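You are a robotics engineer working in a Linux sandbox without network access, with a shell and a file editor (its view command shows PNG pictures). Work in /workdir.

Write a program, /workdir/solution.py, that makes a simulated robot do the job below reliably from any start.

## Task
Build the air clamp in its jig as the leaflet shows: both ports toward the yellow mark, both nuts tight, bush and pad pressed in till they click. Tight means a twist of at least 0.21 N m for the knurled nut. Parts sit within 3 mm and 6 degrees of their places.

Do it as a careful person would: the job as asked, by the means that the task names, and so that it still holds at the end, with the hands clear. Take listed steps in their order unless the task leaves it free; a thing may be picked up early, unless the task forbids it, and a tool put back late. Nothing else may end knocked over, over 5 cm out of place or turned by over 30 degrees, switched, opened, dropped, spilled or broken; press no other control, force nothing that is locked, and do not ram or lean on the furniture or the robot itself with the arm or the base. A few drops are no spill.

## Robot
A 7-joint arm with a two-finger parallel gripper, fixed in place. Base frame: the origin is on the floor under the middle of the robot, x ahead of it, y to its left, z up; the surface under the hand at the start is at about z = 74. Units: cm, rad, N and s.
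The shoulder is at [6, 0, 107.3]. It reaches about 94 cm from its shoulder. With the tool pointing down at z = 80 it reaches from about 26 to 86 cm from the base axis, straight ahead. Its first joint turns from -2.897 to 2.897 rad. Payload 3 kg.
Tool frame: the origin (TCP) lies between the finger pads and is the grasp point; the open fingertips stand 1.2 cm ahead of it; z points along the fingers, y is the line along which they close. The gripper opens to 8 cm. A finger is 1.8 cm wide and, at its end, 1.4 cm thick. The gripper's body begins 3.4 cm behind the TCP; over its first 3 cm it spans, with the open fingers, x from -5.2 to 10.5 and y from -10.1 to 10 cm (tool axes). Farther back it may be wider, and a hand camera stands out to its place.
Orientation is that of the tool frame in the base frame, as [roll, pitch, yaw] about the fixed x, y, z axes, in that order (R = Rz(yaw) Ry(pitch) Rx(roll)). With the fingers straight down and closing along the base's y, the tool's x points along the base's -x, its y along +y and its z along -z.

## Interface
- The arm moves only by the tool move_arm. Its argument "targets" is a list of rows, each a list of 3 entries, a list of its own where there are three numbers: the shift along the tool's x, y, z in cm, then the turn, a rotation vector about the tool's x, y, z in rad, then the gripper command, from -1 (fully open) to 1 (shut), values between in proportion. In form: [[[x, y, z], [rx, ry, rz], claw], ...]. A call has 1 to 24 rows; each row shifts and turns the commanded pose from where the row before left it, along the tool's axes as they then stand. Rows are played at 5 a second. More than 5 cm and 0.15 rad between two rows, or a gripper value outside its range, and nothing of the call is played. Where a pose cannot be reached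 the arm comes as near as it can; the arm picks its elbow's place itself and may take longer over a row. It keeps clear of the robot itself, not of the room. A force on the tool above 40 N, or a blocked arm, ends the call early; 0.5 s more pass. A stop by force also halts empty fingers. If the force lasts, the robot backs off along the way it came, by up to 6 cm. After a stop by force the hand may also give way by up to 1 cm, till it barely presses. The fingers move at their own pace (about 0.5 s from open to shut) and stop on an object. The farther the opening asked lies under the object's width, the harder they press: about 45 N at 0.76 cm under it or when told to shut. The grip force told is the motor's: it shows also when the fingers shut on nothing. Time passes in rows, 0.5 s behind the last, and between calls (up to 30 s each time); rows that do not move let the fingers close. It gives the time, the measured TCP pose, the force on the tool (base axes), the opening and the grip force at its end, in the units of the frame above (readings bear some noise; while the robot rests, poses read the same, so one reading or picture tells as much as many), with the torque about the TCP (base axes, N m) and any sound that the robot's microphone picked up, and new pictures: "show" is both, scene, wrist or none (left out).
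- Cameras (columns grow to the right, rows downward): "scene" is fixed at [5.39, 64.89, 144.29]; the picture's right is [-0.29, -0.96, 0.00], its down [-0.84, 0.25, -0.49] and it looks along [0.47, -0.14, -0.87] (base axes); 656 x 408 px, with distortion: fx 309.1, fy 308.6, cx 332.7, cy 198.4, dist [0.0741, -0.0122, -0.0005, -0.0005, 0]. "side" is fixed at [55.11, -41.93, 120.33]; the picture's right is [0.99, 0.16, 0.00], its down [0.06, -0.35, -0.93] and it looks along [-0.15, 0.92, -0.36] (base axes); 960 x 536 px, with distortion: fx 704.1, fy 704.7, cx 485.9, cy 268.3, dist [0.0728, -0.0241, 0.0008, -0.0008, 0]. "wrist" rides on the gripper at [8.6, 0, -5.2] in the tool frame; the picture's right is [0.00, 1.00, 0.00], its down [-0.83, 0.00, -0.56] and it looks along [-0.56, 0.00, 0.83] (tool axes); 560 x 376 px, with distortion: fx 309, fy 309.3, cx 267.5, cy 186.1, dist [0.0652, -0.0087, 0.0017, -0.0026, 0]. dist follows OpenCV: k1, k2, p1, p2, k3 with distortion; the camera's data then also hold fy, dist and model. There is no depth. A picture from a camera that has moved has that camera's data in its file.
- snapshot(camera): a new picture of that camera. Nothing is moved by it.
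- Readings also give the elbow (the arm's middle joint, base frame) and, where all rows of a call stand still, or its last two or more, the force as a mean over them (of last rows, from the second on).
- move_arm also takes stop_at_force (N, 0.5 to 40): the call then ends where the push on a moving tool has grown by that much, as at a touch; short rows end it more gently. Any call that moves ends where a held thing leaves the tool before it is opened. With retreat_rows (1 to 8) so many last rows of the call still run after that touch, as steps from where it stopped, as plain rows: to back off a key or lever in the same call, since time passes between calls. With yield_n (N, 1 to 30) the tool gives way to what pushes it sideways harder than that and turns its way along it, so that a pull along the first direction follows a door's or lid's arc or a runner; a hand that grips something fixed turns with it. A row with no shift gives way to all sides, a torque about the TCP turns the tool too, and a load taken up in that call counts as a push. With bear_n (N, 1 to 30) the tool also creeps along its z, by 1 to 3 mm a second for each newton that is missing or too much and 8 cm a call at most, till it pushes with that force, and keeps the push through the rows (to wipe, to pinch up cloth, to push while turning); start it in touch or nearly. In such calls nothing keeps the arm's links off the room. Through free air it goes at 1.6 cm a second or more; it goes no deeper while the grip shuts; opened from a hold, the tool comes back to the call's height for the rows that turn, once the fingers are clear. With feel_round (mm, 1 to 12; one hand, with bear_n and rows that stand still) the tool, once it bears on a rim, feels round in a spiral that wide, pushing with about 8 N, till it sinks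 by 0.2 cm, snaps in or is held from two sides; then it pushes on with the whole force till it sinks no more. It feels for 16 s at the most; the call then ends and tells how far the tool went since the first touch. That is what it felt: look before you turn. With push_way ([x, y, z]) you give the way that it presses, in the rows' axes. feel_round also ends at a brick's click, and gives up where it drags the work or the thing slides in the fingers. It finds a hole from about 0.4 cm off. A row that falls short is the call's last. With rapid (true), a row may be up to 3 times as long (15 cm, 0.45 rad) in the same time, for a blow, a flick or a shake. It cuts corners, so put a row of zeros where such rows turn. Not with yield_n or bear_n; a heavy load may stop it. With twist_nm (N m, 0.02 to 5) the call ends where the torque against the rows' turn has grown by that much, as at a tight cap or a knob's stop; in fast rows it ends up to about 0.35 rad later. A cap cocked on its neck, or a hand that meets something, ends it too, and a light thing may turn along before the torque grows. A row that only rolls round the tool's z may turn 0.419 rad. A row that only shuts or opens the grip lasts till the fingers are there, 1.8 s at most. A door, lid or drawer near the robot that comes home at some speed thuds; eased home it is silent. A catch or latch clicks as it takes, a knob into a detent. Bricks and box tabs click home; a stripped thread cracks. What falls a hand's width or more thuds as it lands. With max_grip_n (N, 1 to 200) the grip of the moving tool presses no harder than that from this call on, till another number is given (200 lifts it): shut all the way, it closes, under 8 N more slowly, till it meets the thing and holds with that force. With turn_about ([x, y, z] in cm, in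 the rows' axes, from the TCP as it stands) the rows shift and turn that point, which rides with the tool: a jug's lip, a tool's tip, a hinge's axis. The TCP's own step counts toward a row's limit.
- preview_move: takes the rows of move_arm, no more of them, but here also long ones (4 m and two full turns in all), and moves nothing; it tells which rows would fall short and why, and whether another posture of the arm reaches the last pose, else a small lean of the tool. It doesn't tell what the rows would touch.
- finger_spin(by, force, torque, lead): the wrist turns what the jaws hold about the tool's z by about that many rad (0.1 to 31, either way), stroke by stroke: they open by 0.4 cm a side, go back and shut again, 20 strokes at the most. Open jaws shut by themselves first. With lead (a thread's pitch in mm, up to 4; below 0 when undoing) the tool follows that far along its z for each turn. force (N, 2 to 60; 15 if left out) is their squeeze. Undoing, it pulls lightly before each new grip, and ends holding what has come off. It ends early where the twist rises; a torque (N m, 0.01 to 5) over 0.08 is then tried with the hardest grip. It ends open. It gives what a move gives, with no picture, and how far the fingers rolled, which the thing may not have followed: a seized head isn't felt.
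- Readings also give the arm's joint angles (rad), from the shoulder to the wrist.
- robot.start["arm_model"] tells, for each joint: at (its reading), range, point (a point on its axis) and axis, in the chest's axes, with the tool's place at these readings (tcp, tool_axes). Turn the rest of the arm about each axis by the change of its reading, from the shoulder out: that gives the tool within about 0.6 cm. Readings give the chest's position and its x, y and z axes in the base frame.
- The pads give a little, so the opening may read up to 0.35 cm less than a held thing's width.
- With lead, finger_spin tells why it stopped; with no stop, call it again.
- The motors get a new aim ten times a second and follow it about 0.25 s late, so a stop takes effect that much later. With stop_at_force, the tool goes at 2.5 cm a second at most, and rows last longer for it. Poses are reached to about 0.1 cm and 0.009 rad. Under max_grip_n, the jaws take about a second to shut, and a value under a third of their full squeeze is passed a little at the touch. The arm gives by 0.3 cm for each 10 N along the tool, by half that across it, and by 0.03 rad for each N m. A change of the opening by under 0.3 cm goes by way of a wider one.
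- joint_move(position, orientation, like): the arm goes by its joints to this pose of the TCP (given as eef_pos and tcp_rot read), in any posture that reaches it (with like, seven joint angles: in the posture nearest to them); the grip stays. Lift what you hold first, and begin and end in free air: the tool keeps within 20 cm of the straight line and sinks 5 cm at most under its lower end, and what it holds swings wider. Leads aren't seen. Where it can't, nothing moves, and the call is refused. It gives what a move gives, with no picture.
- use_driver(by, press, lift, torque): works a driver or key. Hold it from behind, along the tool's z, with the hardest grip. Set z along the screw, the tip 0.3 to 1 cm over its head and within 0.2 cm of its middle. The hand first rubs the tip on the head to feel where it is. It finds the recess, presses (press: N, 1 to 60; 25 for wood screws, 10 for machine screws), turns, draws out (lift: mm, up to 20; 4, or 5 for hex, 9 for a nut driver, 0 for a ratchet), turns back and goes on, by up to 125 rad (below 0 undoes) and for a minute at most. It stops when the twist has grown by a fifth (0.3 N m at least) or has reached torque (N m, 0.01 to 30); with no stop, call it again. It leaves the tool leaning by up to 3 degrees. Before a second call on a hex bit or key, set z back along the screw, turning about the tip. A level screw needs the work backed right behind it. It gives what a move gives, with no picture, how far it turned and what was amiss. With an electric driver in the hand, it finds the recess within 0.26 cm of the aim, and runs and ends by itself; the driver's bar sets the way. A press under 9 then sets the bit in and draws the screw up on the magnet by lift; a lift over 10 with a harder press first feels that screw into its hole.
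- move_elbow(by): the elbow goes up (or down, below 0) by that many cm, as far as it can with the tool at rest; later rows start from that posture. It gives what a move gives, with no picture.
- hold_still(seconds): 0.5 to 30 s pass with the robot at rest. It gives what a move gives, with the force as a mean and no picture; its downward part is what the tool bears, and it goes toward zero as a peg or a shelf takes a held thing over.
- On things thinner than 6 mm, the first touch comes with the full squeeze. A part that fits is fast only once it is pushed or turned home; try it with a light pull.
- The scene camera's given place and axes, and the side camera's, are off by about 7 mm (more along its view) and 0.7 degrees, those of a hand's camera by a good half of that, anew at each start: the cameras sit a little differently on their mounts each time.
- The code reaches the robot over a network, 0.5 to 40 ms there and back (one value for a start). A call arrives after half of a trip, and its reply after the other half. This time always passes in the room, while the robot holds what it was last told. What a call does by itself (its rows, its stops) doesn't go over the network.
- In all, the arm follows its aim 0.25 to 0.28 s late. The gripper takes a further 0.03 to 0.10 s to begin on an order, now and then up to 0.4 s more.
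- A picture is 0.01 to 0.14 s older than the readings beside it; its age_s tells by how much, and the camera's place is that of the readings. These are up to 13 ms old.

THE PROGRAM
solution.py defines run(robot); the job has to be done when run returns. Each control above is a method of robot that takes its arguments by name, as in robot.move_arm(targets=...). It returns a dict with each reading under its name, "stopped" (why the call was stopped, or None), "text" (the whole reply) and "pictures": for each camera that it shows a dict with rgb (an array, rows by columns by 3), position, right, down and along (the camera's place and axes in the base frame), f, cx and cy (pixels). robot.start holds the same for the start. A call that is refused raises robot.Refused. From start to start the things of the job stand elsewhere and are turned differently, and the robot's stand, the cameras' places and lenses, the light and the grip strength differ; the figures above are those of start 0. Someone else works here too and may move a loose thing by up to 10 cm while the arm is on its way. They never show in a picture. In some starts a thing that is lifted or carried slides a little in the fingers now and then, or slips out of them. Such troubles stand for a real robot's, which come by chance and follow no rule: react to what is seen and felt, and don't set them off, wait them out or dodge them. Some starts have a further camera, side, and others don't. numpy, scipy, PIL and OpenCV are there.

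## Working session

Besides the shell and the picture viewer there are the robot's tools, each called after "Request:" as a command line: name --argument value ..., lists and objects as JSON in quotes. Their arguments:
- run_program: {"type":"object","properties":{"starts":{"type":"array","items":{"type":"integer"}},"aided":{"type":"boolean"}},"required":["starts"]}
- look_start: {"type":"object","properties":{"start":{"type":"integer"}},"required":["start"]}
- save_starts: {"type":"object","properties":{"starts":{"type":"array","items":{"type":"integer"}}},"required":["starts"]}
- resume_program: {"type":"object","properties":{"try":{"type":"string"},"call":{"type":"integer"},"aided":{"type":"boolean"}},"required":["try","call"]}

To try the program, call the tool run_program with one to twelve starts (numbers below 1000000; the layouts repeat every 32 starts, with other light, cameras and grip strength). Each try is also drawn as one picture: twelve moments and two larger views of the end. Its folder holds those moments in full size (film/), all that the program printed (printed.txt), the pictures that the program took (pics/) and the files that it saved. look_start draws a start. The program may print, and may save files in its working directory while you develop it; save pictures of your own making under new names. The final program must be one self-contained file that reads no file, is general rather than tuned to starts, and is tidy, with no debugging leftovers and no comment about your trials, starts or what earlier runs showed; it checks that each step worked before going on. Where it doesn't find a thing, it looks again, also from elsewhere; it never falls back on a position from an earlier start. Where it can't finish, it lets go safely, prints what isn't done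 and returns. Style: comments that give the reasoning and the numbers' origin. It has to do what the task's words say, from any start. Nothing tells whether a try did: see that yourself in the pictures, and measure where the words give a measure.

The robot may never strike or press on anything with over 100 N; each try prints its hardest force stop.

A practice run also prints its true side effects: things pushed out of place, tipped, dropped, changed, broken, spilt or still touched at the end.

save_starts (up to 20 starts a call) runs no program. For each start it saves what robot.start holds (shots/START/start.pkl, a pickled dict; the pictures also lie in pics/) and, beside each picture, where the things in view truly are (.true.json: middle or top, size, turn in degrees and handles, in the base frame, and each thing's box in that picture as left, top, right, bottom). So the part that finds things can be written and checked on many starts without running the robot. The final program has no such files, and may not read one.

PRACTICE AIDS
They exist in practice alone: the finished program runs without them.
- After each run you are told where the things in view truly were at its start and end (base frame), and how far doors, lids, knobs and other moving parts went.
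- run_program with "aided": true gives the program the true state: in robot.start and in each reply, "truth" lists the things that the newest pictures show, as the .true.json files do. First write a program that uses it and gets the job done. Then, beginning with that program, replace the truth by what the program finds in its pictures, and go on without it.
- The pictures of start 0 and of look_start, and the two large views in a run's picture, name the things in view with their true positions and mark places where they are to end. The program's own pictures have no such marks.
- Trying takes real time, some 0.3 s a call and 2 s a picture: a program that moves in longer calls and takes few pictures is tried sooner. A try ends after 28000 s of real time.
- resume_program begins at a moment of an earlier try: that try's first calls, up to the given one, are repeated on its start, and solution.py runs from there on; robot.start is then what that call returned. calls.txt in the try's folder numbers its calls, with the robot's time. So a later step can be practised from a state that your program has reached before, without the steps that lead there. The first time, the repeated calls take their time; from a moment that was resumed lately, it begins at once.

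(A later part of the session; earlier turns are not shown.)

```bash
cd /workdir; cat src/f_job.py
```

```text
# ------------------------------------------------------------------------------------ handling

KINDS = ["rear block", "front block", "barrel", "piston", "ring", "ring", "spacer", "bush", "nut", "nut",
         "pad", "holder"]
CLEAR_Z = 30.0                  # over the bench: the fingers then pass over leaflet and cabinet
PEGS, PEG_SEAT = (-2.2, 2.2), 1.8            # where the washers lie on their holder


class Worker:
    """Knows where the parts are; fetches, carries and puts them down."""

    def __init__(self, robot):
        self.robot, self.arm = robot, Arm(robot)
        self.bench_z, self.room, self.jig, self.held = BENCH_Z, None, None, None
        self.parts, self.wanted = [], list(KINDS)
        self.barred = []                             # tool poses that the arm could not get down to

    def loose(self, kind):
        return [part for part in self.parts if part.kind == kind and not part.fitted]

    def missing(self):
        kinds = list(self.wanted)
        for part in self.parts:
            if part.kind in kinds:
                kinds.remove(part.kind)
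        return kinds

    # ---- looking

    def look(self):
        return self.arm.view(self.held)

    def look_from(self, tool):
        """For views from high up; one that falls a little short does as well."""
        self.straighten(tool)
        stopped = self.arm.play(self.arm.swing(tool), look=True)
        if stopped and not self.arm.stuck:
            raise Trouble("stopped while looking round: " + stopped)
        self.arm.reckon()
        return self.look()

    def over(self, direction, radius, height=33.0):
        """Tipped back by 0.3 rad, the camera looks nearly straight down."""
        place = SHOULDER * (1, 1, 0) + polar(direction, radius) + UP * (self.bench_z + height)
        return Pose(place, tool_axes(direction, -0.3))

    def aimed_at(self, point, twist, lean, distance):
        """The tool pose that has the point in the middle of the picture, at this distance."""
        R = tool_axes(bearing(point) + twist, lean)
        camera = Pose(R=R) @ self.arm.mount.pose
        return Pose(point - distance * camera.R[:, 2] - camera.p, R)

    def overview(self, shift=0.0):
        """Seven overlapping views of the bench round the jig; `shift` gives other standpoints."""
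        middle = bearing(self.jig.pose.p) + 0.15 * shift
        return [self.look_from(self.over(middle + turn, radius - 5 * abs(shift))) for turn, radius in
                ((-0.5, 46), (0, 44), (0.5, 46), (0.45, 66), (0.15, 66), (-0.15, 66), (-0.45, 66))]

    def rise(self, height):
        """Straight up, to at least this height over the bench."""
        aim = self.arm.aim
        self.arm.play(self.arm.line(aim.shifted(UP * max(self.bench_z + height - aim.p[2], 0.0)), 2.5))

    def survey(self):
        """Finds the jig, calibrates the camera on it, then finds the parts and the bench's borders."""
        self.rise(36.0)
        start = bearing(self.arm.tool.p)
        for radius, turn in [(r, t) for r in (52, 64, 42) for t in (0.0, 0.5, -0.5, 1.0, -1.0, 1.5, -1.5)]:
            self.jig = find_jig(self.look_from(self.over(start + turn, radius, 36.0)), self.bench_z)
            if self.jig:
                break
        else:
            raise Trouble("the jig was not found")
        self.jig.fitted, self.parts = True, [self.jig]
        views = self.overview()
        # Seen with the hand turned all ways, the jig shows up the error of the camera's mount,
        # which is given as about 4 mm and 0.4 degrees.
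        close = [self.look_from(self.aimed_at(self.jig.pose.p + UP, *how)) for how in
                 ((-1.3, 0.0, 29), (0, -0.35, 26), (1.5, -0.1, 28), (3.0, -0.5, 26), (2.6, 0.05, 30))]
        fit([self.jig], close, freedom=(1, 1, 0.1, 0, 0, 0.2), search=16, radii=(4, 3, 3, 2, 1.5),
            mount_freedom=(0.4,) * 3 + (0.012,) * 3)
        views += close
        for _ in range(3):
            self.find_missing(views)
            fit(self.parts, views, self.parts, freedom=(1, 1, 0.05, 0, 0, 0.2), search=0, radii=(2, 2, 1.5, 1.5),
                mount_freedom=(0.2,) * 3 + (0.006,) * 3)
            self.parts = [part for part in self.parts if part.fitted or support(part, views, self.parts)[0] > 0.62]
            if not self.missing():
                break
        self.bench_z = float(np.median([part.pose.p[2] for part in self.parts]))
        for part in self.parts:
            part.pose.p[2] = self.bench_z
        self.room = Room(views, self.jig, self.parts)
        if self.missing():
            self.search()
        self.wanted += ["washer"] * len(PEGS)
        self.parts += [Part("washer", Pose(), peg) for peg in PEGS]
        self.follow_holder()

    def find_missing(self, views):
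        self.parts += find_parts(self.missing(), views, Plan(self.jig.pose.p, 50.0, 0.15), self.bench_z, self.parts)

    def follow_holder(self):
        """Black on black, the washers hardly show; they are where their holder's pegs are."""
        for part in self.loose("washer"):
            if part.peg:
                part.pose = self.loose("holder")[0].pose @ standing(part.peg, 0, PEG_SEAT)

    def check_pegs(self):
        """A washer may have dropped back onto a peg. A bare peg matches only its bore, a quarter of its outline."""
        holder = self.loose("holder")[0]
        views = list(self.views_of(holder.middle, 21.0))
        fit([holder], views, self.parts)
        for peg in set(PEGS) - {part.peg for part in self.parts}:
            washer = Part("washer", holder.pose @ standing(peg, 0, PEG_SEAT), peg)
            if "washer" in self.missing() and support(washer, views, self.parts)[0] > 0.42:
                self.parts.append(washer)

    def gone(self, part, views):
        """Whether a loose part's place is in plain view, and the part is not there."""
        if part.fitted or part.held or part.peg:
            return False
        score, seen = support(part, views, self.parts)
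        return seen > 0.7 and score < 0.3

    def floors(self):
        """The bench and the other level faces that a dropped part may lie on: (height, test for points)."""
        def over(part):
            return lambda points: (np.abs(part.pose.local(points)[..., :2]) < FACES[part.kind][:2]).all(-1)

        return [(self.bench_z, lambda points: self.room.inset(points) > 0.6)] + [
            (part.pose.p[2] + FACES[part.kind][2], over(part))
            for part in self.parts if part.kind in FACES and part.pose.tilt < ASKEW]

    def views_of(self, point, nearest, twists=(-1.0, 0.9, 2.8), leans=(0.0, -0.3, 0.3)):
        """Views of a point from about these sides, each from as near as the hand has room and a free sight."""
        spheres = self.obstacles()

        def suits(tool):
            return (reachable(tool) and clearance(tool, 8.0, spheres, self.bench_z) > 2.0
                    and not self.room.hides(point, (tool @ self.arm.mount.pose).p))

        for twist in twists:
            tools = (self.aimed_at(point, twist + off, lean, distance)
                     for distance, off, lean in product(np.arange(nearest, 50.0, 3.0), (0.0, 0.6, -0.6), leans))
            for tool in islice(filter(suits, tools), 1):
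                with suppress(Mishap):
                    self.travel(tool, 8.0)
                yield self.look()

    def examine(self, guess):
        """Finds out from close by whether a part is about there, and how it lies."""
        self.parts.append(guess)                     # the hand has to keep off it
        views = list(self.views_of(guess.middle, 20.0 + guess.shape.reach))
        self.parts.remove(guess)
        if guess.kind in RESTS:
            plan = Plan(guess.middle, 3.0 + guess.shape.reach, 0.15)
            places = stray_places(guess.kind, views, plan, self.floors(), self.parts)
            part = recognise(guess, places[:2], views, self.parts)
        else:
            part = recognise_block(guess, views, self.parts)
        if part:
            self.parts.append(part)
        return part

    def search(self, near=None):
        """Looks for what has been moved or dropped: round `near`, all over the bench, on the jig, and again."""
        plan, tried = Plan(self.jig.pose.p, 50.0, 0.15), []
        self.rise(CLEAR_Z)
        for shift in (None, 0.0, "jig", 1.0, -1.0)[near is None:]:
            if shift is None:
                radius = np.clip(apart(near, SHOULDER) - 6.0, 38.0, 66.0)
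                views = [self.look_from(self.over(bearing(near) + side / radius, radius - back, CLEAR_Z))
                         for side, back in ((-11.0, 0.0), (0.0, 6.0), (11.0, 0.0))]
            elif shift == "jig":
                views = list(self.views_of(self.jig.pose.p + UP * 5.0, 30.0))
            else:
                views = self.overview(shift)
            self.parts = [part for part in self.parts if not self.gone(part, views)]
            self.parts += find_parts([kind for kind in self.missing() if kind not in RESTS], views, plan,
                                     self.bench_z, self.parts)
            if "washer" in self.missing() and self.loose("holder") and shift in (None, 0.0):
                self.check_pegs()
            for kind in [kind for kind in GRIPS if kind in self.missing()]:
                strays = stray_places(kind, views, plan, self.floors(), self.parts)
                guesses = find_parts([kind], views, plan, self.bench_z, self.parts)
                guesses += [Part(kind, Pose(place)) for place in strays]
                fresh = (guess for guess in guesses if kind in self.missing()
                         and all(apart(guess.pose.p, place) > 1.5 for other, place in tried if other == kind))
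                for guess in islice(fresh, 3):
                    tried.append((kind, guess.pose.p))
                    self.examine(guess)
            self.rise(CLEAR_Z)
            if not self.missing():
                return self.follow_holder()
        raise Trouble("not found: " + ", ".join(self.missing()))

    # ---- moving

    def obstacles(self, without=(), extra=()):
        """Spheres on everything that stands. The hand comes from above, so it cannot go under an overhang."""
        found = [self.room.spheres]
        for part in [*self.parts, *extra]:
            if not part.held and part not in without:
                drops = np.arange(0.0, max(part.floor - self.bench_z, 0.1), 1.3)
                found += [part.spheres(part.pose.shifted(-UP * drop)) for drop in drops]
        return np.vstack(found)

    def straighten(self, goal):
        """From a joint's end or a flipped wrist, rows may not find the way back; a joint move does."""
        arm = self.arm
        if arm.stuck or (arm.flipped and pointing(goal)[0] < 0.4):
            self.rise(CLEAR_Z + 5.0)                 # it may sink by 5 cm on the way
            arm.unwind(self.bench_z + CLEAR_Z + 5.0)

    def route(self, goal):
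        """The pose to rise to, and the swing from there to over the goal: as low as hand and load can pass."""
        aim, spheres = self.arm.aim, self.obstacles()

        def free(tool):
            gap = clearance(tool, 8.0, spheres, self.bench_z)
            if self.held:
                shape = self.held.shape
                body = np.c_[shape.low, shape.high].reshape(1, 6)
                gap = min(gap, box_gap(body, spheres_in(tool @ self.held.pose, spheres, 20.0)))
            return gap > 1.8

        z = max(min(aim.p[2], self.bench_z + 20.0), goal.p[2])
        while True:
            start = Pose([*aim.p[:2], max(z, aim.p[2])], aim.R)
            across = self.arm.swing(Pose([*goal.p[:2], z], goal.R), start)
            if z >= self.bench_z + CLEAR_Z or all(map(free, across)):
                return start, across
            z += 2.0

    def travel(self, goal, opening=None):
        """Up, round and down to the goal; a second time, from the plain posture, if the arm gets stuck."""
        arm = self.arm
        for _ in range(2):
            self.straighten(goal)
            start, across = self.route(goal)
            stopped = arm.play(arm.line(start, 2.5), rest=1)
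            if opening:                              # only now: lower down the fingers may lack the room
                arm.set_opening(opening)
            stopped = stopped or arm.play(across, rest=1)
            if not stopped:
                arm.raise_elbow()
                stopped = arm.play(arm.line(goal, 1.6), look=True)
            if not arm.stuck:
                break
        if stopped or arm.leaning:
            raise Mishap("stopped on the way: " + (stopped or "the arm touched something"))
        arm.reckon()

    # ---- taking

    def astray(self, part):
        """Whether a loose part has fallen over, or has landed on the jig or the clamp."""
        return not part.fitted and (part.pose.tilt > ASKEW or (part.floor > self.bench_z + 0.5 and not part.peg))

    def options(self, part, pose, play=None, without=(), extra=()):
        """The ways to get at the part at `pose`, {way: (merit, tool)}, with some parts left out or added."""
        spheres = self.obstacles([part, *without], extra)
        if pose is part.pose and self.astray(part) and part.kind in RESTS:
            options = (drags if part.lodged else cross_grips)(part, spheres, self.bench_z)
        else:
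            options = grip_options(part, pose, play or GRIPS[part.kind].play, spheres, self.bench_z)
        return {key: (merit, tool) for key, (merit, tool) in options.items()
                if not any(tool.resembles(other) for other in self.barred)}

    def movable(self):
        return [part for part in self.parts if part.kind in GRIPS and not (part.fitted or self.astray(part))]

    def make_room(self, part, pose, play=None):
        """As `options`; loose parts that leave the hand no way are first moved aside."""
        def gap(tool, other, there):
            return clearance(tool, GRIPS[part.kind].width + 1.6, other.spheres(there), -np.inf)

        for _ in range(3):
            options = self.options(part, pose, play)
            if options:
                return options
            movable = [other for other in self.movable() if other is not part]
            ways = sorted(self.options(part, pose, play, movable).values(), key=lambda way: -way[0])
            if not ways:
                break
            _, tool = min(ways, key=lambda way: sum(gap(way[1], other, other.pose) < 0.5 for other in movable))
            for other in movable:
                if gap(tool, other, other.pose) < 0.5:
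                    self.restage(other, lambda there, _: gap(tool, other, there) > 2.5)
        raise Trouble("there is no room for the hand at the " + part.kind)

    def restage(self, part, suits):
        """Carries a part to the roomiest place for which suits(pose, ways to hold it there) holds."""
        take = self.options(part, part.pose)
        turns = (0.0,) if GRIPS[part.kind].turns is None else (0.0, np.pi, np.pi / 2, -np.pi / 2)
        for place, turn in product(self.free_places(part)[:40], turns):
            pose = standing(*place, bearing(place) + turn)
            there = self.options(part, pose)
            pairs = pairings(take, there)
            if pairs and suits(pose, there):
                self.pick(part, pairs[0][1])
                return self.set_down(pose, pairs[0][2])
        raise Trouble("there is no place to put the " + part.kind)

    def stand_up(self, part):
        """Puts a stray part on the bench, tipped toward upright; one that lies upside down needs this twice."""
        part.lodged = not self.options(part, part.pose, None, self.movable())
        if part.lodged:
            return self.dislodge(part)
        holds = [(merit, tool.inverse() @ part.pose) for merit, tool in self.make_room(part, part.pose).values()]
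        hold, pose, tool = landing(part, holds, self.free_places(part)[:12], self.obstacles([part]), self.bench_z)
        self.pick(part, part.pose @ hold.inverse())
        self.set_down(pose, tool)
        self.settle(part)

    def dislodge(self, part):
        """Draws a part that no grip gets at off whatever it leans on, and finds it again."""
        arm = self.arm
        (_, *stroke), (_, tool) = max(self.make_room(part, part.pose).items(), key=lambda option: option[1][0])
        self.travel(tool.shifted(UP * 5.0), 0.1)
        arm.feel(tool.shifted(UP * 0.5), 4.0)
        arm.feel(tool.shifted(-UP * 0.6), 3.0, 0.8)
        arm.play(arm.line(arm.aim.shifted(stroke), 0.2), bear_n=3.0, push_way=(-UP @ tool.R).tolist())
        if arm.stuck:
            self.barred.append(tool)
        arm.feel(arm.aim.shifted(UP * 5.0), 10.0)
        self.parts.remove(part)
        self.search(part.middle)

    def settle(self, part):
        """Let go askew, a block drops flat. A round part may drop either way or roll, so it is looked at anew."""
        if part.kind not in RESTS:
            part.pose = standing(*part.pose.p[:2], self.bench_z, part.pose.yaw)
            return
        self.parts.remove(part)
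        tilt = min(RESTS[part.kind], key=lambda rest: abs(rest - part.pose.tilt))
        if not self.examine(resting(part.kind, np.r_[part.middle[:2], self.bench_z], tilt, part.azimuth)):
            self.search(part.pose.p)

    def fetch(self, kind, put):
        """Takes a loose part in one of the ways that `put` offers; returns the tool pose for putting it.

        Where no way of holding it suits both places, it is first set down somewhere roomier.
        """
        def as_good(_, there):
            return any(there[key][0] > put[key][0] - 0.3 for key in put if key in there)

        for _ in range(3):
            takes = [(part, self.options(part, part.pose)) for part in self.loose(kind)]
            choices = [(*pair, part) for part, take in takes for pair in pairings(take, put)[:1]]
            if choices:
                _, take, tool, part = max(choices, key=lambda choice: choice[0])
                self.pick(part, take)
                return tool
            part, take = max(takes, key=lambda entry: len(entry[1]))
            if take:
                self.restage(part, as_good)
            else:
                self.make_room(part, part.pose)
        raise Trouble("there is no way to carry the " + kind)

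    def free_places(self, part):
        """Places on the bench in easy reach and well inside its borders, the roomiest first."""
        spheres, middle = self.obstacles([part]), bearing(self.jig.pose.p)
        places = [SHOULDER * (1, 1, 0) + polar(middle + turn, radius) + UP * self.bench_z
                  for turn in np.arange(-0.6, 0.61, 0.08) for radius in range(42, 70, 4)]
        room = [min(np.hypot(*(spheres[:, :2] - place[:2]).T).min(), self.room.inset(place) - 2.0, 12.0)
                - 0.03 * apart(place, part.world(self.arm.tool).p) for place in places]
        return [places[k] for k in np.argsort(room)[::-1]]

    def locate(self, part, views, search):
        """Refits a part that is about to be taken, and makes sure that it is there."""
        shown = self.loose("holder")[0] if part.peg else part
        refit(shown, views, self.parts, ON_BENCH, search)
        if support(shown, views[-1:], self.parts)[0] < 0.35:
            self.parts.remove(shown)
            raise Mishap("the " + shown.kind + " is not where it was")
        self.follow_holder()

    def pick(self, part, tool):
        """Looks from 7 cm up and again between the open fingers; then grips, lifts and measures the hold."""
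        arm, grip = self.arm, GRIPS[part.kind]
        offset = part.pose.inverse() @ tool.shifted(-0.22 * UP * bool(part.peg))     # room for a deeper grip
        self.travel(tool.shifted(UP * 7.0), grip.width + 2 * grip.play)
        views = [self.look()]
        self.locate(part, views, 10)
        goal = part.pose @ offset
        if arm.feel(goal, 6.0, look=True) or arm.leaning:
            if arm.tool.p[2] > goal.p[2] + 0.3 or arm.leaning:
                self.barred.append(goal)
                raise Mishap("the arm touched something on its way to the " + part.kind)
            offset = part.pose.inverse() @ Pose([*goal.p[:2], arm.tool.p[2] + 0.05], goal.R)
        views.append(self.look())
        self.locate(part, views, 0)
        arm.trim(lambda: (part.pose @ offset).p - arm.tool.p, 0.1)
        arm.claw = 1.0
        arm.play([], rest=3)
        if not -0.45 < arm.opening - grip.width < 0.2:           # the pads give by up to 0.35
            arm.set_opening(grip.width + 2 * grip.play)
            arm.play([], rest=3)
            self.parts.remove(part)
            raise Mishap("the fingers missed the " + part.kind)
        part.pose, part.held, part.peg, self.held = arm.tool.inverse() @ part.pose, True, None, part
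        arm.play(arm.line(arm.aim.shifted(UP * 3.0), 1.0), look=True)
        self.measure_held(self.look())

    def holding(self):
        return self.arm.opening > GRIPS[self.held.kind].width - 0.6

    def measure_held(self, view):
        """One picture tells little of depth and tilt, so these are kept unless the part has plainly slid."""
        part, before = self.held, self.held.pose
        if not self.holding():
            raise Mishap("the " + part.kind + " slipped out")
        score = refit(part, [view], self.parts, (0.3, 0.3, 0.3, 0.1, 0.1, 0.05), 16)
        slid, part.pose = part.pose, before
        fit([part], [view], self.parts, (0.1, 0.1, 0, 0.01, 0.01, 0.01), search=8)
        gain = score - support(part, [view], self.parts)[0]
        if gain > (-0.03 if abs(before.local(slid.p)[2]) > 0.25 else 0.15):
            part.pose = slid
        view.carried = [Part(part.kind, part.world(view.tool))]
        if (before.inverse() @ part.pose).tilt > 0.1:
            raise Mishap("the " + part.kind + " has tipped in the fingers")

    # ---- putting

    def tool_for(self, pose, planned):
        """The tool pose near the planned one that brings the held part to this pose."""
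        part = self.held
        if GRIPS[part.kind].turns is None:           # a round part may be turned any way
            axis = (planned @ part.pose).R[:, 2]
            pose = Pose(pose.p, rotation(np.cross(axis, pose.R[:, 2])) @ (planned @ part.pose).R)
        return pose @ part.pose.inverse()

    def height(self):
        """Of the held part's underside."""
        return self.held.world(self.arm.tool).p[2]

    def lower(self, z, force=6.0, speed=1.2):
        """Lowers the held part by feel until its underside is at z; True if it touched before."""
        return self.arm.feel(self.arm.aim.shifted(UP * (z - self.height())), force, speed, rest=2)

    def let_go(self, pose, play=0.3):
        """Takes the load off the part, opens the fingers and rises; the part is then at about `pose`."""
        arm, part = self.arm, self.held
        if arm.aim.p[2] < arm.tool.p[2] - 0.12:
            arm.play([Pose([*arm.aim.p[:2], arm.tool.p[2]], arm.aim.R)], rest=1)
        arm.set_opening(GRIPS[part.kind].width + 2 * play)
        arm.play([], rest=2)
        part.pose, part.held, self.held = pose, False, None
        if arm.feel(arm.aim.shifted(UP * 5.0), 10.0, look=True):
            raise Mishap("the hand caught on something as it left the " + part.kind)

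    def set_down(self, pose, planned):
        """Puts the held part on the bench."""
        self.travel(self.tool_for(pose.shifted(UP * 2.0), planned))
        self.measure_held(self.look())
        sink = tips_height(self.arm.tool) - self.bench_z         # the fingertips may reach below the part
        self.lower(max(pose.p[2] - 0.4, self.height() - sink), 4.0)
        self.let_go(Pose([*self.held.world(self.arm.tool).p[:2], pose.p[2]], pose.R), 0.5)

    def empty_hand(self):
        """Puts down what the hand still holds; what has slipped out counts as missing."""
        arm, part = self.arm, self.held
        arm.play([], rest=3)
        if part and self.holding():
            places = self.free_places(part)[:12]
            _, pose, tool = landing(part, [(0.0, part.pose)], places, self.obstacles(), self.bench_z)
            self.set_down(pose, tool)
            self.settle(part)
        elif part:
            self.parts.remove(part)
            self.held = None

    def recover(self):
        """After a mishap: empties the hand, finds out anew where things are and stands up what has fallen."""
        near = self.arm.tool.p
        self.empty_hand()
        self.search(near)
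        for _ in range(12):                          # a wedged ring comes out by only 5 mm or so at a time
            fallen = [part for part in self.parts if part.kind in GRIPS and self.astray(part)]
            if not fallen:
                return
            self.stand_up(fallen[0])
        raise Trouble("a fallen part does not stay upright")
```

```bash
cd /workdir; cat src/g_build.py; cat tmp/chk.sh; cat tmp/t34.py; cat tmp/ed.py
```

```text
# ------------------------------------------------------------------------------------ assembly

PITCH = 0.125                   # of the M8 tie rods
SNUG, PROOF, TORQUE = 0.15, 0.22, 0.3        # N m: half way; just over the 0.21 asked for; that and a margin
STROKE = 1.95                   # any wider, and a finger would come within 7 mm of the piston rod
SHORT = 0.08                    # a nut is first run down to this gap: twice the error of its height
NUDGES = [polar(2.4 * k, 0.05 * max(k - 1, 0) ** 0.5) for k in range(10)]     # a spiral as wide as a fit may be off


class Assembly(Worker):
    """The leaflet's steps. The heights of the seats follow from the parts' sizes."""

    def __init__(self, robot):
        super().__init__(robot)
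        self.built = {}                              # the last part of each kind that was built in
        self.wrenches = {}                           # for each nut: the tool, from the nut, as a stroke begins

    def on(self, part, z, x=0.0):
        """A seat that follows the part as that is measured anew; the ports go toward the mark."""
        return lambda: standing(*part.pose.apply((x, 0, z)), self.jig.pose.yaw)

    def line_up(self, seat, put, height, mate, views, nudge):
        """Brings the held part upright onto the axis of `seat()`, and measures it and its mate there."""
        arm = self.arm

        def place():
            return Pose([*(seat().p + nudge)[:2], height], seat().R)

        if not views:
            self.travel(self.tool_for(place(), put))
        elif arm.feel(self.tool_for(place(), put), 6.0, look=True) and self.height() > height + 0.3:
            raise Mishap("the " + self.held.kind + " touched something above its place")
        views.append(self.look())
        self.measure_held(views[-1])
        if mate is not self.jig:
            fit([mate], views, self.parts, (0.1, 0.1, 0, 0, 0, 0.01), search=0, radii=(3, 2, 1.5))
            score, seen = support(mate, views, self.parts)
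            if seen > 0.35 and score < 0.35:
                raise Trouble("the " + mate.kind + " is no longer in its place")
        if len(views) > 1:
            arm.trim(lambda: (place().p - self.held.world(arm.tool).p) * (1, 1, 0), 0.055)

    def insert(self, kind, seat, entries, mate, end=None, slack=0.25, put=None):
        """Fetches a part and lowers it onto its seat, or to the height `end` if it is to slide the rest.

        It is lined up 3 cm over the first of the heights `entries`, where it has to go into or onto
        something, and 3 mm over each. Where it catches, it is lifted that far and tried a little aside.
        """
        goal = seat().p[2] if end is None else end
        put = put or self.make_room(self.loose(kind)[0], Pose([*seat().p[:2], goal], seat().R), 0.25)
        tool = self.fetch(kind, put)
        heights, views = [entries[0] + 3.0] + [entry + 0.3 for entry in entries], []
        ahead = heights
        self.arm.sounds.clear()
        for tries, nudge in enumerate(NUDGES):
            try:
                for height in ahead:
                    self.line_up(seat, tool, height, mate, views, nudge)
                self.lower(goal - 0.4 * (end is None), 6.0 + min(tries, 3))
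            except Mishap:
                if self.holding() or apart(self.held.world(self.arm.tool).p, seat().p) > 0.5:
                    raise
            # What slips out right over its place may have dropped in; the check that follows will tell.
            if self.height() < goal + slack or not self.holding():
                return
            ahead = [min((height for height in heights if height > self.height()), default=heights[0])]
            self.arm.feel(self.arm.aim.shifted(UP * (ahead[0] + 0.3 - self.height())), 15.0)
        raise Mishap("the " + kind + " does not go in")

    def leave(self, seat, play=0.3):
        """Lets go of the part on its seat and checks that it is there."""
        part = self.held
        self.let_go(seat, play)
        self.confirm(part)

    def confirm(self, part):
        """Looks from further sides, and from right above, while the part shows too little to tell."""
        part.fitted, views = True, []
        needed = 0.5 if part.kind in RESTS else 0.66             # a block that sits askew still fits in part
        further = self.views_of(np.r_[part.pose.p[:2], part.top], self.jig.top + 29.0 - part.top, (0.6, 2.2), (-0.4,))
        for view in chain([self.look()], further):
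            views.append(view)
            fit([part], views, self.parts, (0.1, 0.1, 0.05, 0, 0, 0.02), search=0, radii=(3, 2, 1.5))
            score, seen = support(part, views, self.parts)
            score *= not TINT[part.kind] or tinted(part, views, self.parts)      # the seat has round edges too
            if score > needed + 0.1 and seen > 0.25:
                break
        if score < needed:
            self.parts.remove(part)
            self.examine(Part(part.kind, part.pose))             # it may lie askew on its seat
            raise Mishap("the " + part.kind + " is not in its place")
        self.built[part.kind] = part

    def press_home(self, seat, straddle):
        """Presses the held part in till it clicks: first in the grip, then with the fingertips."""
        arm, part = self.arm, self.held
        for force in (12.0, 17.0):                   # from about 20 N on the part slides in the fingers
            if self.holding() and not arm.clicked:
                self.lower(self.height() - 0.9, force, 0.5)
        upright = tool_axes(heading_of(arm.aim.R))
        self.let_go(seat)
        if not arm.clicked:
            self.travel(Pose([*seat.p[:2], part.top + TIP + 1.5], upright), straddle)
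            for force in (20.0, 32.0):
                if not arm.clicked:
                    arm.feel(Pose([*seat.p[:2], part.top + TIP - 1.2], upright), force, 0.6, rest=2)
            arm.play(arm.line(arm.aim.shifted(UP * 6.0), 1.0))
        self.confirm(part)
        if not arm.clicked:
            raise Trouble("the " + part.kind + " does not click in")

    def stroke(self, angle, step, torque):
        """From open fingers at a nut: grips and turns. Returns how far, and whether the torque stopped it.

        finger_spin is of no use here: its strokes of over 2.5 rad swing a finger into the piston rod.
        """
        arm, start = self.arm, self.arm.aim
        arm.claw = 1.0
        arm.play([start, start, start.shifted(-0.06 * UP)])          # 2 N keep it on the thread
        if arm.opening < GRIPS["nut"].width - 0.5:
            raise Trouble("a nut has come off its rod")
        before = heading_of(arm.tool.R)
        stopped = arm.roll(angle, step, twist_nm=torque)
        return wrap(before - heading_of(arm.tool.R)), bool(stopped)

    def turn_back(self, nut, look):
        """Opens the fingers, follows the nut down and turns the hand back for the next stroke."""
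        arm, start = self.arm, self.wrenches[nut]
        arm.set_opening(GRIPS["nut"].width + 0.8)
        arm.play([arm.aim] + arm.line(Pose(nut.pose.p + start.p, arm.aim.R), 0.5))
        arm.roll(wrap(heading_of(arm.aim.R) - heading_of(start.R)), look=look)

    def run_down(self, tip, seat):
        """Starts the held nut on its thread and runs it down to just short of the washer."""
        arm, nut, held = self.arm, self.held, self.holding()
        self.wrenches[nut] = Pose(arm.tool.p - [*tip.p[:2], self.height()], arm.aim.R)
        nut.pose, nut.held, self.held = standing(*tip.p[:2], self.height() if held else tip.p[2]), False, None
        if held:
            arm.roll(STROKE, bear_n=3.0)
        for count in range(32):                      # 17 strokes do it if the thread catches at once
            self.turn_back(nut, look=count % 2 == 0)
            if count % 2 == 0:
                view, expected = self.look(), nut.pose.p[2]
                fit([nut], [view], self.parts, (0, 0, 0.2, 0, 0, 0), search=0, radii=(4, 3, 2, 1.5))
                if support(nut, [view], self.parts)[0] < 0.25:
                    self.parts.remove(nut)
                    raise Mishap("the nut has come off the rod")
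                if abs(nut.pose.p[2] - expected) < 0.05:             # averaging beats one picture's 0.2 mm
                    nut.pose.p[2] = (nut.pose.p[2] + 2 * expected) / 3
            left = (nut.pose.p[2] - seat.p[2] - SHORT) / PITCH * 2 * np.pi
            if left < 0.3:
                break
            turned, stopped = self.stroke(min(left, STROKE), 0.4, SNUG)
            nut.pose.p[2] -= PITCH * turned / (2 * np.pi)
            if stopped and left > 3 * STROKE:
                raise Trouble("a nut binds on its thread")
        else:
            raise Trouble("a nut does not run down")
        arm.play(arm.line(arm.aim.shifted(UP * 5.0), 1.0), look=True)
        self.confirm(nut)

    def wrench(self, nut, torque):
        """Gives a nut one stroke. Returns how far it turned till it met the torque; inf if it did not."""
        arm, start = self.arm, self.wrenches[nut].shifted(nut.pose.p)
        self.travel(start.shifted(UP * 4.0), GRIPS["nut"].width + 1.0)
        if arm.feel(start, 6.0, rest=1):
            raise Mishap("the hand touched something on its way to a nut")
        arm.trim(lambda: start.p - arm.tool.p, 0.08)
        # The torque rises by 0.5 N m per rad or more, and a stop takes 0.3 s: so, slowly.
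        turned, stopped = self.stroke(STROKE * 0.6, 0.05, torque)
        arm.set_opening(GRIPS["nut"].width + 1.0)
        arm.play([arm.aim] * 2 + arm.line(arm.aim.shifted(UP * 5.0), 1.5))
        return turned if stopped else np.inf

    def tighten(self):
        """Goes from nut to nut, a stroke each: one pulled down alone would tip the front block."""
        def both(torque):
            return max(self.wrench(nut, torque) for nut in self.wrenches if nut.fitted)

        if not any(both(SNUG) < np.inf for _ in range(12)):
            raise Trouble("the nuts do not come down")
        for rounds in range(6):
            if both(TORQUE) < 0.2:                   # each met it straight away
                return
            # A weak grip slips before the full torque; what it has reached is then put to the test.
            if rounds >= 2 and both(PROOF) < 0.6:
                return
        raise Trouble("the nuts do not come tight")

    # ---- the steps

    def clear_site(self):
        """Moves away the parts that the hand could hardly get at once the clamp stands."""
        clamp = [Part(kind, self.jig.pose.shifted(UP * (PLATE + z)))
                 for kind, z in (("rear block", 0.0), ("barrel", 2.0), ("piston", 3.4), ("front block", 9.4))]

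        def ease(part, pose, extra):
            options = self.options(part, pose, None, self.movable(), extra)
            return max((merit for merit, _ in options.values()), default=-1)

        for part in self.movable():
            if part.kind != "rear block" and ease(part, part.pose, clamp) < min(0.3, ease(part, part.pose, ()) - 0.1):
                self.make_room(part, part.pose)
                self.restage(part, lambda pose, _: ease(part, pose, clamp) > 0.5)

    def rear_block(self):
        seat = self.on(self.jig, PLATE)
        self.insert("rear block", seat, [self.jig.top], self.jig)
        if not self.holding():                       # it may rest on a fence's edge: it is seated anew, by feel
            raise Mishap("the rear block slipped out")
        self.leave(seat())

    def first_ring(self):
        rear = self.built["rear block"]
        seat = self.on(rear, 2.6)                    # on the block's boss, round the stud that ends at 3.2
        self.insert("ring", seat, [rear.pose.p[2] + 3.2], rear)
        self.leave(seat(), 0.2)

    def barrel(self):
        rear = self.built["rear block"]
        seat = self.on(rear, 2.0)                    # on the block's body, round its boss
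        self.insert("barrel", seat, [self.built["ring"].top], rear)
        self.leave(seat())

    def piston(self):
        barrel = self.built["barrel"]
        seat = self.on(barrel, 1.4)                  # on the boss (0.6) and the ring (0.8)
        self.insert("piston", seat, [barrel.top], barrel)
        self.leave(seat())

    def onto_rod(self, kind, z):
        """The part is led down the piston rod until the palm is 6 mm from the rod's tip."""
        piston = self.built["piston"]
        seat = self.on(piston, z)
        self.insert(kind, seat, [piston.top], piston, piston.top + 0.6 - PALM - TIP - GRIPS[kind].tips)
        self.leave(seat())

    def front_block(self):
        """It meets the piston rod first, and the tie rods once its boss is past their tips."""
        rear = self.built["rear block"]
        seat = self.on(rear, 10.0 - BOSS)            # its body lies on the 8 cm barrel
        self.insert("front block", seat, [self.built["piston"].top, rear.top - BOSS], rear)
        self.leave(seat())

    def bush(self):
        piston, front = self.built["piston"], self.built["front block"]
        seat = self.on(piston, front.top - 1.4 - piston.pose.p[2])       # its 1.4 cm shank is in the block
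        self.insert("bush", seat, [piston.top], piston, slack=0.5)
        self.press_home(seat(), 1.5)

    def washer(self, x):
        """The fingertips reach below the washer, so it is let go 3 mm over the block."""
        rear = self.built["rear block"]
        seat = self.on(rear, 12.0, x)                # both blocks' bodies (2 each) and the barrel
        self.insert("washer", seat, [rear.top], rear, seat().p[2] + 0.3)
        self.leave(seat())

    def nut(self, x):
        """The hand stands upright, so that its strokes lie evenly about the line of the rods."""
        rear = self.built["rear block"]
        tip = self.on(rear, 13.1, x)                 # where the thread begins; the washer's top is at 12.4
        tools = [tip() @ GRIPS["nut"].tool(0.0, side + STROKE / 2, 0.0) for side in (0.0, np.pi)]
        tool = min(tools, key=lambda tool: abs(twist_of(tool) - STROKE / 2 - sum(HEADING_RANGE) / 2))
        self.insert("nut", tip, [rear.top], rear, put={0.0: (worth(np.inf), tool)})
        self.run_down(tip(), self.on(rear, 12.4, x)())

    def pad(self):
        piston = self.built["piston"]
        seat = self.on(piston, 11.6)                 # its socket takes 1 cm of the rod
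        self.insert("pad", seat, [piston.top], piston, slack=0.5)
        self.press_home(seat(), 0.6)

    def steps(self):
        return [
            ("room round the jig", self.clear_site),
            ("rear block", self.rear_block),
            ("first ring", self.first_ring),
            ("barrel", self.barrel),
            ("piston", self.piston),
            ("spacer", partial(self.onto_rod, "spacer", 1.6)),       # on the piston's disc
            ("second ring", partial(self.onto_rod, "ring", 3.6)),    # on the 2 cm spacer
            ("front block", self.front_block),
            ("bush", self.bush),
            ("first washer", partial(self.washer, -TIE)),
            ("second washer", partial(self.washer, TIE)),
            ("first nut", partial(self.nut, -TIE)),
            ("second nut", partial(self.nut, TIE)),
            ("tightening", self.tighten),
            ("pad", self.pad)]

    def attempt(self, name, step):
        """Does a step; after a mishap things are put in order and it is begun anew."""
        for tries in range(7):
            try:
                if tries:
                    self.recover()
                return step()
            except Mishap as mishap:
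                print(f"{name}: {mishap}.")
        raise Trouble("it went wrong too often")

    def withdraw(self):
        """Leaves nothing in the fingers and takes the hand clear of everything."""
        arm = self.arm
        with suppress(Trouble, self.robot.Refused):
            self.empty_hand()
        if self.held:                                # no good place was found: it is lowered where it is
            self.lower(self.bench_z - 0.4, 4.0, 2.5)
        arm.set_opening(min(arm.opening + 0.8, 8.0))
        arm.play([], rest=3)
        self.rise(CLEAR_Z)


def run(robot):
    job = Assembly(robot)
    steps = job.steps()
    try:
        job.survey()
        while steps:
            job.attempt(*steps[0])
            steps.pop(0)
    except Exception as trouble:                     # whatever it is, the hand has to let go and stand clear
        print(f"Stopped: {trouble}. Not done: {', '.join(name for name, _ in steps)}.")
    job.withdraw()
#!/bin/sh
for d in /workdir/runs/$1*/; do echo == $(basename $d) $(tail -1 $d/log.txt)
grep -n "leant\|hardest\|pop\|thud\|crack\|^!! \(pick\|line_up\|lower\|let_go\|set_down\|press\|run_down\|tighten\|confirm\|search\|wrench\)\|Traceback\|joint_move\|out of reach, [^:]*: row [0-9]* (" $d/log.txt | sed 's/F\[[^]]*\]//; s/aim\[.*//; s/  */ /g' | cut -c1-${W:-150} | head -${N:-12}
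echo sounds $(grep -o "heard: [a-z, ]*" $d/log.txt | sed 's/heard: //; s/ aim//' | tr '\n' ' ')
python3 - $d <<'P'
import sys,re
L=open(sys.argv[1]+'/log.txt').read().split('\n'); out=[]; mz=None
for l in L:
    if l.startswith('> wrench'): tq=l.split()[-1]
    m=re.search(r'twist_nm.* Mz(-?[\d.]+)',l)
    if m: mz=m.group(1)
    if l.startswith('< wrench'): out.append('%s:%s(%s)'%(tq[1:],l.split()[-1],mz))
print('wrench',' '.join(out))
P
done
"""recognise() on recorded examine views"""
from common import *
g=load('a','b','c','d','e','f','g'); globals().update(g)
import re
def job_at(run,n):
    D=pickle.load(open(glob.glob(f'/workdir/runs/{run}*/log.pkl')[0],'rb'))
    j=state(g,run,D['states'][0][0]); j.arm.mount.pose=Pose(*D['mount'])
    j.parts=[]
    for k,h,p,R in D['views'][n]['parts']:
        q=Part(k,Pose(p,R)); q.held=h; q.fitted=k=='jig' or (apart(p,D['jig'][0])<5 and p[2]>74.5); j.parts.append(q)
    j.jig=j.parts[0]
    return D,j
def test(run,ns,kind,drop_last=True,at=None):
    D,j=job_at(run,ns[-1])
    views=[View(D['views'][n]['reading'],j.arm.mount) for n in ns]
    guess=j.parts.pop() if drop_last else None
    if guess is not None and guess.kind!=kind: j.parts.append(guess); guess=None
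    if guess is None: guess=Part(kind,Pose(at))
    t=time.time()
    plan=Plan(guess.middle,3.0+guess.shape.reach,0.15)
    places=stray_places(kind,views,plan,j.floors(),j.parts)[:2]
    part=recognise(guess,places,views,j.parts)
    s='%s %s places %s -> '%(run,ns,np.round(places,1).tolist())
    if part:
        s+='middle %s tilt %.2f floor %.2f sup %.2f/%.2f'%(part.middle,part.pose.tilt,part.floor,*support(part,views,j.parts))
        j.parts.append(part); o=j.options(part,part.pose); s+=' options %d'%len(o); s+=' best %s'%sorted([(round(m,2),k) for k,(m,t) in o.items()])[-2:]
        if o and part.pose.tilt>ASKEW:
            holds=[(m,t_.inverse()@part.pose) for m,t_ in o.values()]
            hold,pose,tool=landing(part,holds,j.free_places(part)[:12],j.obstacles([part]),j.bench_z); s+=' landing tilt %.2f hold %s'%(pose.tilt,hold.apply(UP*GRIPS[kind].waist))
    print(s,'%.1fs'%(time.time()-t))
    return j,part,views
if __name__=='__main__':
    ims=[]
    for a in (('024_start48',(19,20,21),'washer',False,(58.8,48.4,74.8)),('024_start52',(22,23,24),'washer'),('024_start58',(22,23,24),'washer'),('024_start44',(38,39,40),'washer'),('024_start44',(22,23,24),'washer'),('026_start65',(23,24,25),'ring'),('024_start52',(25,26,27),'washer'),('026_start65',(32,33,34),'barrel')):
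        if a[0]=='026_start65' and a[2]=='ring':
            D,j=job_at(a[0],25); r=[p for p in j.parts if p.kind=='ring' and p.pose.p[2]>75][0]; j.parts.remove(r); j.parts.append(r)
            job_at0=job_at; job_at=lambda *x:(D,j); j,part,views=test(*a); job_at=job_at0
        else: j,part,views=test(*a)
        if part:
            for v in views:
                c=v.project(part.middle); r=40 if part.kind!='barrel' else 90; c=np.clip(c,r,(560-r,376-r))
                v.image=v.image**0.6
                ims.append(overlay(g,v,[part],j.parts,zoom=140/r,box=tuple(np.r_[c-r,c+r].astype(int))))
    montage(ims,6,'o.png')
def sub(f,a,b):
    f='/workdir/src/'+f; s=open(f).read(); assert s.count(a)==1,(f,a,s.count(a)); open(f,'w').write(s.replace(a,b))
def between(f,a,b,new):
    f='/workdir/src/'+f; s=open(f).read(); assert s.count(a)==1,(f,a,s.count(a)); i=s.index(a); j=s.index(b,i) if b else len(s); open(f,'w').write(s[:i]+new+s[j:])
```

```bash
cd /workdir; cp -r src tmp/src_e54; cd tmp; cat common.py; cat t62.py; cat t63.py; cat retr.py; python3 t34.py
```

```text
import sys, pickle, glob, json, time
sys.path.insert(0,'/workdir/tmp')
import numpy as np, cv2
np.set_printoptions(precision=2, suppress=True, linewidth=200)
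def load(*mods):
    g={}
    src=''.join(open(f).read() for m in mods for f in sorted(glob.glob(f'/workdir/src/{m}_*.py')))
    open('/workdir/tmp/_cat.py','w').write(src)
    exec(compile(src,'/workdir/tmp/_cat.py','exec'),g)
    return g
def montage(ims, cols, path, scale=1.0):
    ims=[cv2.resize(i,None,fx=scale,fy=scale,interpolation=cv2.INTER_AREA if scale<1 else cv2.INTER_CUBIC) if scale!=1 else i for i in ims]
    h=max(i.shape[0] for i in ims); w=max(i.shape[1] for i in ims)
    rows=(len(ims)+cols-1)//cols
    out=np.zeros((rows*h,cols*w,3),np.uint8)
    for k,i in enumerate(ims):
        out[k//cols*h:k//cols*h+i.shape[0],k%cols*w:k%cols*w+i.shape[1]]=i
    cv2.imwrite(path,out[...,::-1])
from truth import truth
NAMES={'rear end block':'rear block','front end block':'front block','buffer ring':'ring','cylinder barrel':'barrel','piston rod':'piston','stroke spacer':'spacer','flat washer':'washer','rod bush':'bush','pressure pad':'pad','knurled nut':'nut'}
def true_parts(i):
    out=[]
    for t in truth(i%32):
        k=NAMES.get(t['name'])
        if not k: continue
        c=np.array(t['centre'],float); yaw=np.radians(t['yaw'])
        if 'block' in k: c[:2]-=0.85*np.array([np.cos(yaw-np.pi/2),np.sin(yaw-np.pi/2)])
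        c[2]=t['foot_top_z'][0]
        out.append((k,c,yaw))
    return out
def overlay(g, view, parts, others=(), zoom=3, box=None, radius=2.0, pad=12):
    im=np.clip(view.image*170,0,255).astype(np.uint8)
    ms=[g['Match'](p,view,others,radius) for p in parts]; ms=[m for m in ms if m.count]
    if box is None:
        if not ms: return np.zeros((10,10,3),np.uint8)
        px=np.vstack([m.pixels for m in ms]); box=(*np.maximum(px.min(0)-pad,0).astype(int),*(px.max(0)+pad).astype(int))
    x0,y0,x1,y1=box
    im=cv2.resize(im[y0:y1,x0:x1],None,fx=zoom,fy=zoom,interpolation=cv2.INTER_CUBIC)
    for m in ms:
        for p,f,o in zip(m.pixels,m.found,m.offset):
            c=(0,255,0) if f and abs(o)<1 else (255,0,255) if f else (255,0,0)
            q=((p-(x0,y0)+0.5)*zoom-0.5)
            cv2.circle(im,tuple(int(round(x)) for x in q),1,c,-1)
    return im
def survey(g,s):
    n0,jp,jy,log=pickle.load(open(f'/workdir/runs/007_start{s}/log.pkl','rb'))
    mp,mR,ps=pickle.load(open(f'/workdir/tmp/found{s}.pkl','rb'))
    mount=g['Mount'](log[0]); mount.pose=g['Pose'](mp,mR)
    views=[g['View'](r,mount) for r in log]
    parts=[g['Part'](k,g['standing'](*p,y)) for k,p,y in ps]
    return views,parts
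def state(g,run,name):
    D=pickle.load(open(glob.glob(f'/workdir/runs/{run}*/log.pkl')[0],'rb'))
    s=[x for x in D['states'] if x[0]==name][0][2]
    Part,Pose,Room=g['Part'],g['Pose'],g['Room']
    class R: start=D['views'][0]['reading']
    j=g['Assembly'](R)
    j.parts=[]
    for k,p,Rm,extra in s['parts']:
        j.parts.append(Part(k,Pose(p,Rm))); vars(j.parts[-1]).update(extra)
    j.jig=j.parts[0]; j.built={k:j.parts[i] for k,i in s['built'].items()}; j.wanted=s['wanted']; j.bench_z=s['bench_z']; j.arm.mount.pose=Pose(*s['mount'])
    j.room=Room.__new__(Room); j.room.z=s['room'][0]; j.room.borders=[Pose(*b) for b in s['room'][1]]; j.room.spheres=s['room'][2]
    return j
from common import *
g=load('a','b','c'); globals().update(g)
for s in sorted(int(f.split('start')[1].split('/')[0]) for f in glob.glob('/workdir/runs/007_start*/log.pkl')):
    try: views,parts=survey(g,s)
    except Exception as e: print(s,e); continue
    jig=[p for p in parts if p.kind=='jig'][0]
    found=find_parts(['rear block','front block'],views,Plan(jig.pose.p,50,0.15),74.0,[jig])
    T={k:(c,y) for k,c,y in true_parts(s)}
    print(s,' | '.join('%s d%.2f yaw %.1f sup %.2f'%(p.kind,apart(p.pose.p,T[p.kind][0]),np.degrees(wrap(p.pose.yaw-T[p.kind][1])),support(p,views,found)[0]) for p in sorted(found,key=lambda p:p.kind)))
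from show import *
import os
P={
'pad':(lambda r,zs,rc,c: Shape(tubes=[(0,0,0,rc,1.3,2.0,0.0),(0,0,0,r,0,zs,c)],bores=[(0,0,0,0.62)],spacing=0.2),[1.3,1.72,1.02,0.04]),
'nut':(lambda rh,ch,z,b,r,c: Shape(tubes=[(0,0,0,rh,0,z,ch),(0,0,b,r,z,1.8,c)],bores=[(0,0,0,0.41)],spacing=0.2),[0.72,0.1,0.9,0.41,1.48,0.08]),
'barrel':(lambda b,r,c: Shape(tubes=[(0,0,b,r,0,8.0,c)]),[2.06,2.33,0.05]),
'bush':(lambda rh,ch,z,b,r,c: Shape(tubes=[(0,0,0,rh,0,z,ch),(0,0,b,r,z,2.3,c)],bores=[(0,0,0,0.61)],spacing=0.2),[0.9,0.1,1.4,0.61,1.32,0.08]),
'ring':(lambda b,r,c: Shape(tubes=[(0,0,b,r,0,0.8,c)],spacing=0.2),[0.62,1.5,0.08]),
'spacer':(lambda b,r,c: Shape(tubes=[(0,0,b,r,0,2.0,c)],spacing=0.2),[0.61,1.2,0.04]),
}
kinds=sys.argv[1:]; data={k:[] for k in kinds}
for run in sorted(glob.glob('/workdir/runs/03[67]*')):
    D,get=opened(os.path.basename(run)); seen=0
    for n,e in enumerate(D['views']):
        for k in kinds:
            fs=[x for x in e['fits'] if x[0]==k]
            # the first picture in the hand, and the one just before it between the open fingers
            if fs and fs[-1][1] and not any(x[1] for x in D['views'][n-1]['fits']) and any(x[0]==k for x in D['views'][n-1]['fits']):
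                for m in (n-2,n-1,n):
                    v,fits,others=get(m); f=[f for f in fits if f.kind==k]
                    if f and f[0].world(v.tool).tilt<0.03: data[k].append((v,f[0],f[0].pose,[o for o in others if o is not f[0] and np.linalg.norm(o.world(v.tool).p-f[0].world(v.tool).p)<10]))
def score(k,shape,detail=False):
    out=[]
    for v,f,p0,others in data[k]:
        f.shape=shape; f.pose=p0
        fit([f],[v],others,(0.1,0.1,0,0,0,0),search=0,radii=(3,2))
        m=Match(f,v,others,3)
        row=[(m.found/(1+(m.offset/0.8)**2)).mean(),f.held,support(f,[v],others)[0]]
        if detail and f.held:
            b=f.pose; fit([f],[v],others,(0.3,0.3,0.3,0.1,0.1,0.05),search=16); row+=[support(f,[v],others)[0]-row[2],*(f.pose.p-b.p),*np.degrees((b.inverse()@f.pose).R[:2,2])]
        out.append(row)
    if detail:
        H=np.array([r for r in out if r[1]]); B=np.array([r for r in out if not r[1]])
        print('  obj %.3f bench sup %.2f held sup %.2f gain mean %.2f max %.2f, median move'%(np.mean([r[0] for r in out]),B[:,2].mean(),H[:,2].mean(),H[:,3].mean(),H[:,3].max()),np.median(H[:,4:7],0),'tilt',np.median(np.hypot(H[:,7],H[:,8])).round(1))
    return np.mean([r[0] for r in out])
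for k in kinds:
    print(k,len(data[k])); score(k,SHAPES[k],True); mk,x=P[k]; x=np.array(x); best=score(k,mk(*x))
    for step in (0.04,0.02,0.01):
        for i in range(len(x)):
            for s in (1,-1):
                while True:
                    y=x.copy(); y[i]+=s*step
                    if y[i]<-1e-6: break
                    sc=score(k,mk(*y))
                    if sc>best+5e-4: best,x=sc,y
                    else: break
    print('  ->',x); score(k,mk(*x),True)
import glob,re,collections,sys
S=collections.defaultdict(list)
for f in sorted(glob.glob('/workdir/runs/0[2-9]*/log.txt')):
    if f.split('/')[3]<sys.argv[1]: continue
    step=None; n=0; zs=[]
    for l in open(f):
        if l.startswith('> attempt'): step=l[10:].split('@')[0].strip()
        if l.startswith('> pick'): zs=[]; lined=False
        if l.startswith('< line_up'): lined=True
        if l.startswith('< lower') and lined:
            zs.append(l.split('(')[1].split('|')[0].strip()); lined=False
            if len(zs)==1: S[step].append([f.split('/')[3],zs])
for k,v in S.items():
    print(k,len(v),'retries',sum(len(z)>1 for _,z in v))
    for r,z in v:
        if len(z)>1: print('    ',r,z)
024_start48 (19, 20, 21) places [[59.3, 48.0, 74.8], [60.3, 43.8, 74.8]] -> middle [58.75 48.44 74.99] tilt 0.00 floor 74.79 sup 0.72/0.73 options 21 best [(np.float64(0.31), (15, 0.0)), (np.float64(0.31), (33, 0.0))] 8.5s
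024_start52 (22, 23, 24) places [[58.2, 39.2, 75.0], [58.7, 41.9, 74.0]] -> middle [58.32 41.5  74.71] tilt 0.55 floor 73.94 sup 0.78/0.97 options 7 best [(np.float64(-0.6), (0, -0.3)), (np.float64(-0.6), (18, 0.25))] landing tilt 0.01 hold [-0.6   0.    0.95] 9.6s
024_start58 (22, 23, 24) places [[51.9, 56.1, 74.0], [50.9, 55.4, 74.8]] -> middle [51.45 55.74 74.87] tilt 0.67 floor 74.00 sup 0.88/0.98 options 1 best [(np.float64(-1.35), (35, 0.0))] landing tilt 0.21 hold [ 0.  -0.   1.2] 8.2s
024_start44 (38, 39, 40) places [[53.6, 50.4, 75.0], [56.6, 52.9, 74.0]] -> middle [56.66 53.52 74.66] tilt 0.45 floor 73.98 sup 0.79/1.00 options 15 best [(np.float64(-0.29), (16, 0.25)), (np.float64(-0.22), (16, 0.0))] landing tilt 0.01 hold [-0.6   0.    0.95] 8.4s
024_start44 (22, 23, 24) places [[64.2, 60.3, 74.0], [63.8, 56.0, 74.8]] -> middle [64.19 60.36 74.2 ] tilt 0.00 floor 74.00 sup 0.92/1.00 options 3 best [(np.float64(0.26), -0.45), (np.float64(0.43), 0.3)] 3.7s
026_start65 (23, 24, 25) places [[55.7, 36.1, 77.0], [55.5, 36.3, 75.0]] -> middle [55.45 36.32 78.07] tilt 0.39 floor 77.13 sup 0.93/0.97 options 0 best [] 10.5s
024_start52 (25, 26, 27) places [[40.5, 33.0, 74.0]] ->  4.9s
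026_start65 (32, 33, 34) places [[44.8, 52.9, 74.0], [54.1, 44.6, 74.0]] -> middle [46.84 53.62 76.35] tilt 1.57 floor 74.02 sup 0.86/1.00 options 8 best [(np.float64(0.49), (0, 0.0)), (np.float64(0.49), (18, 0.0))] landing tilt 0.12 hold [-0.    0.    0.55] 27.5s
```

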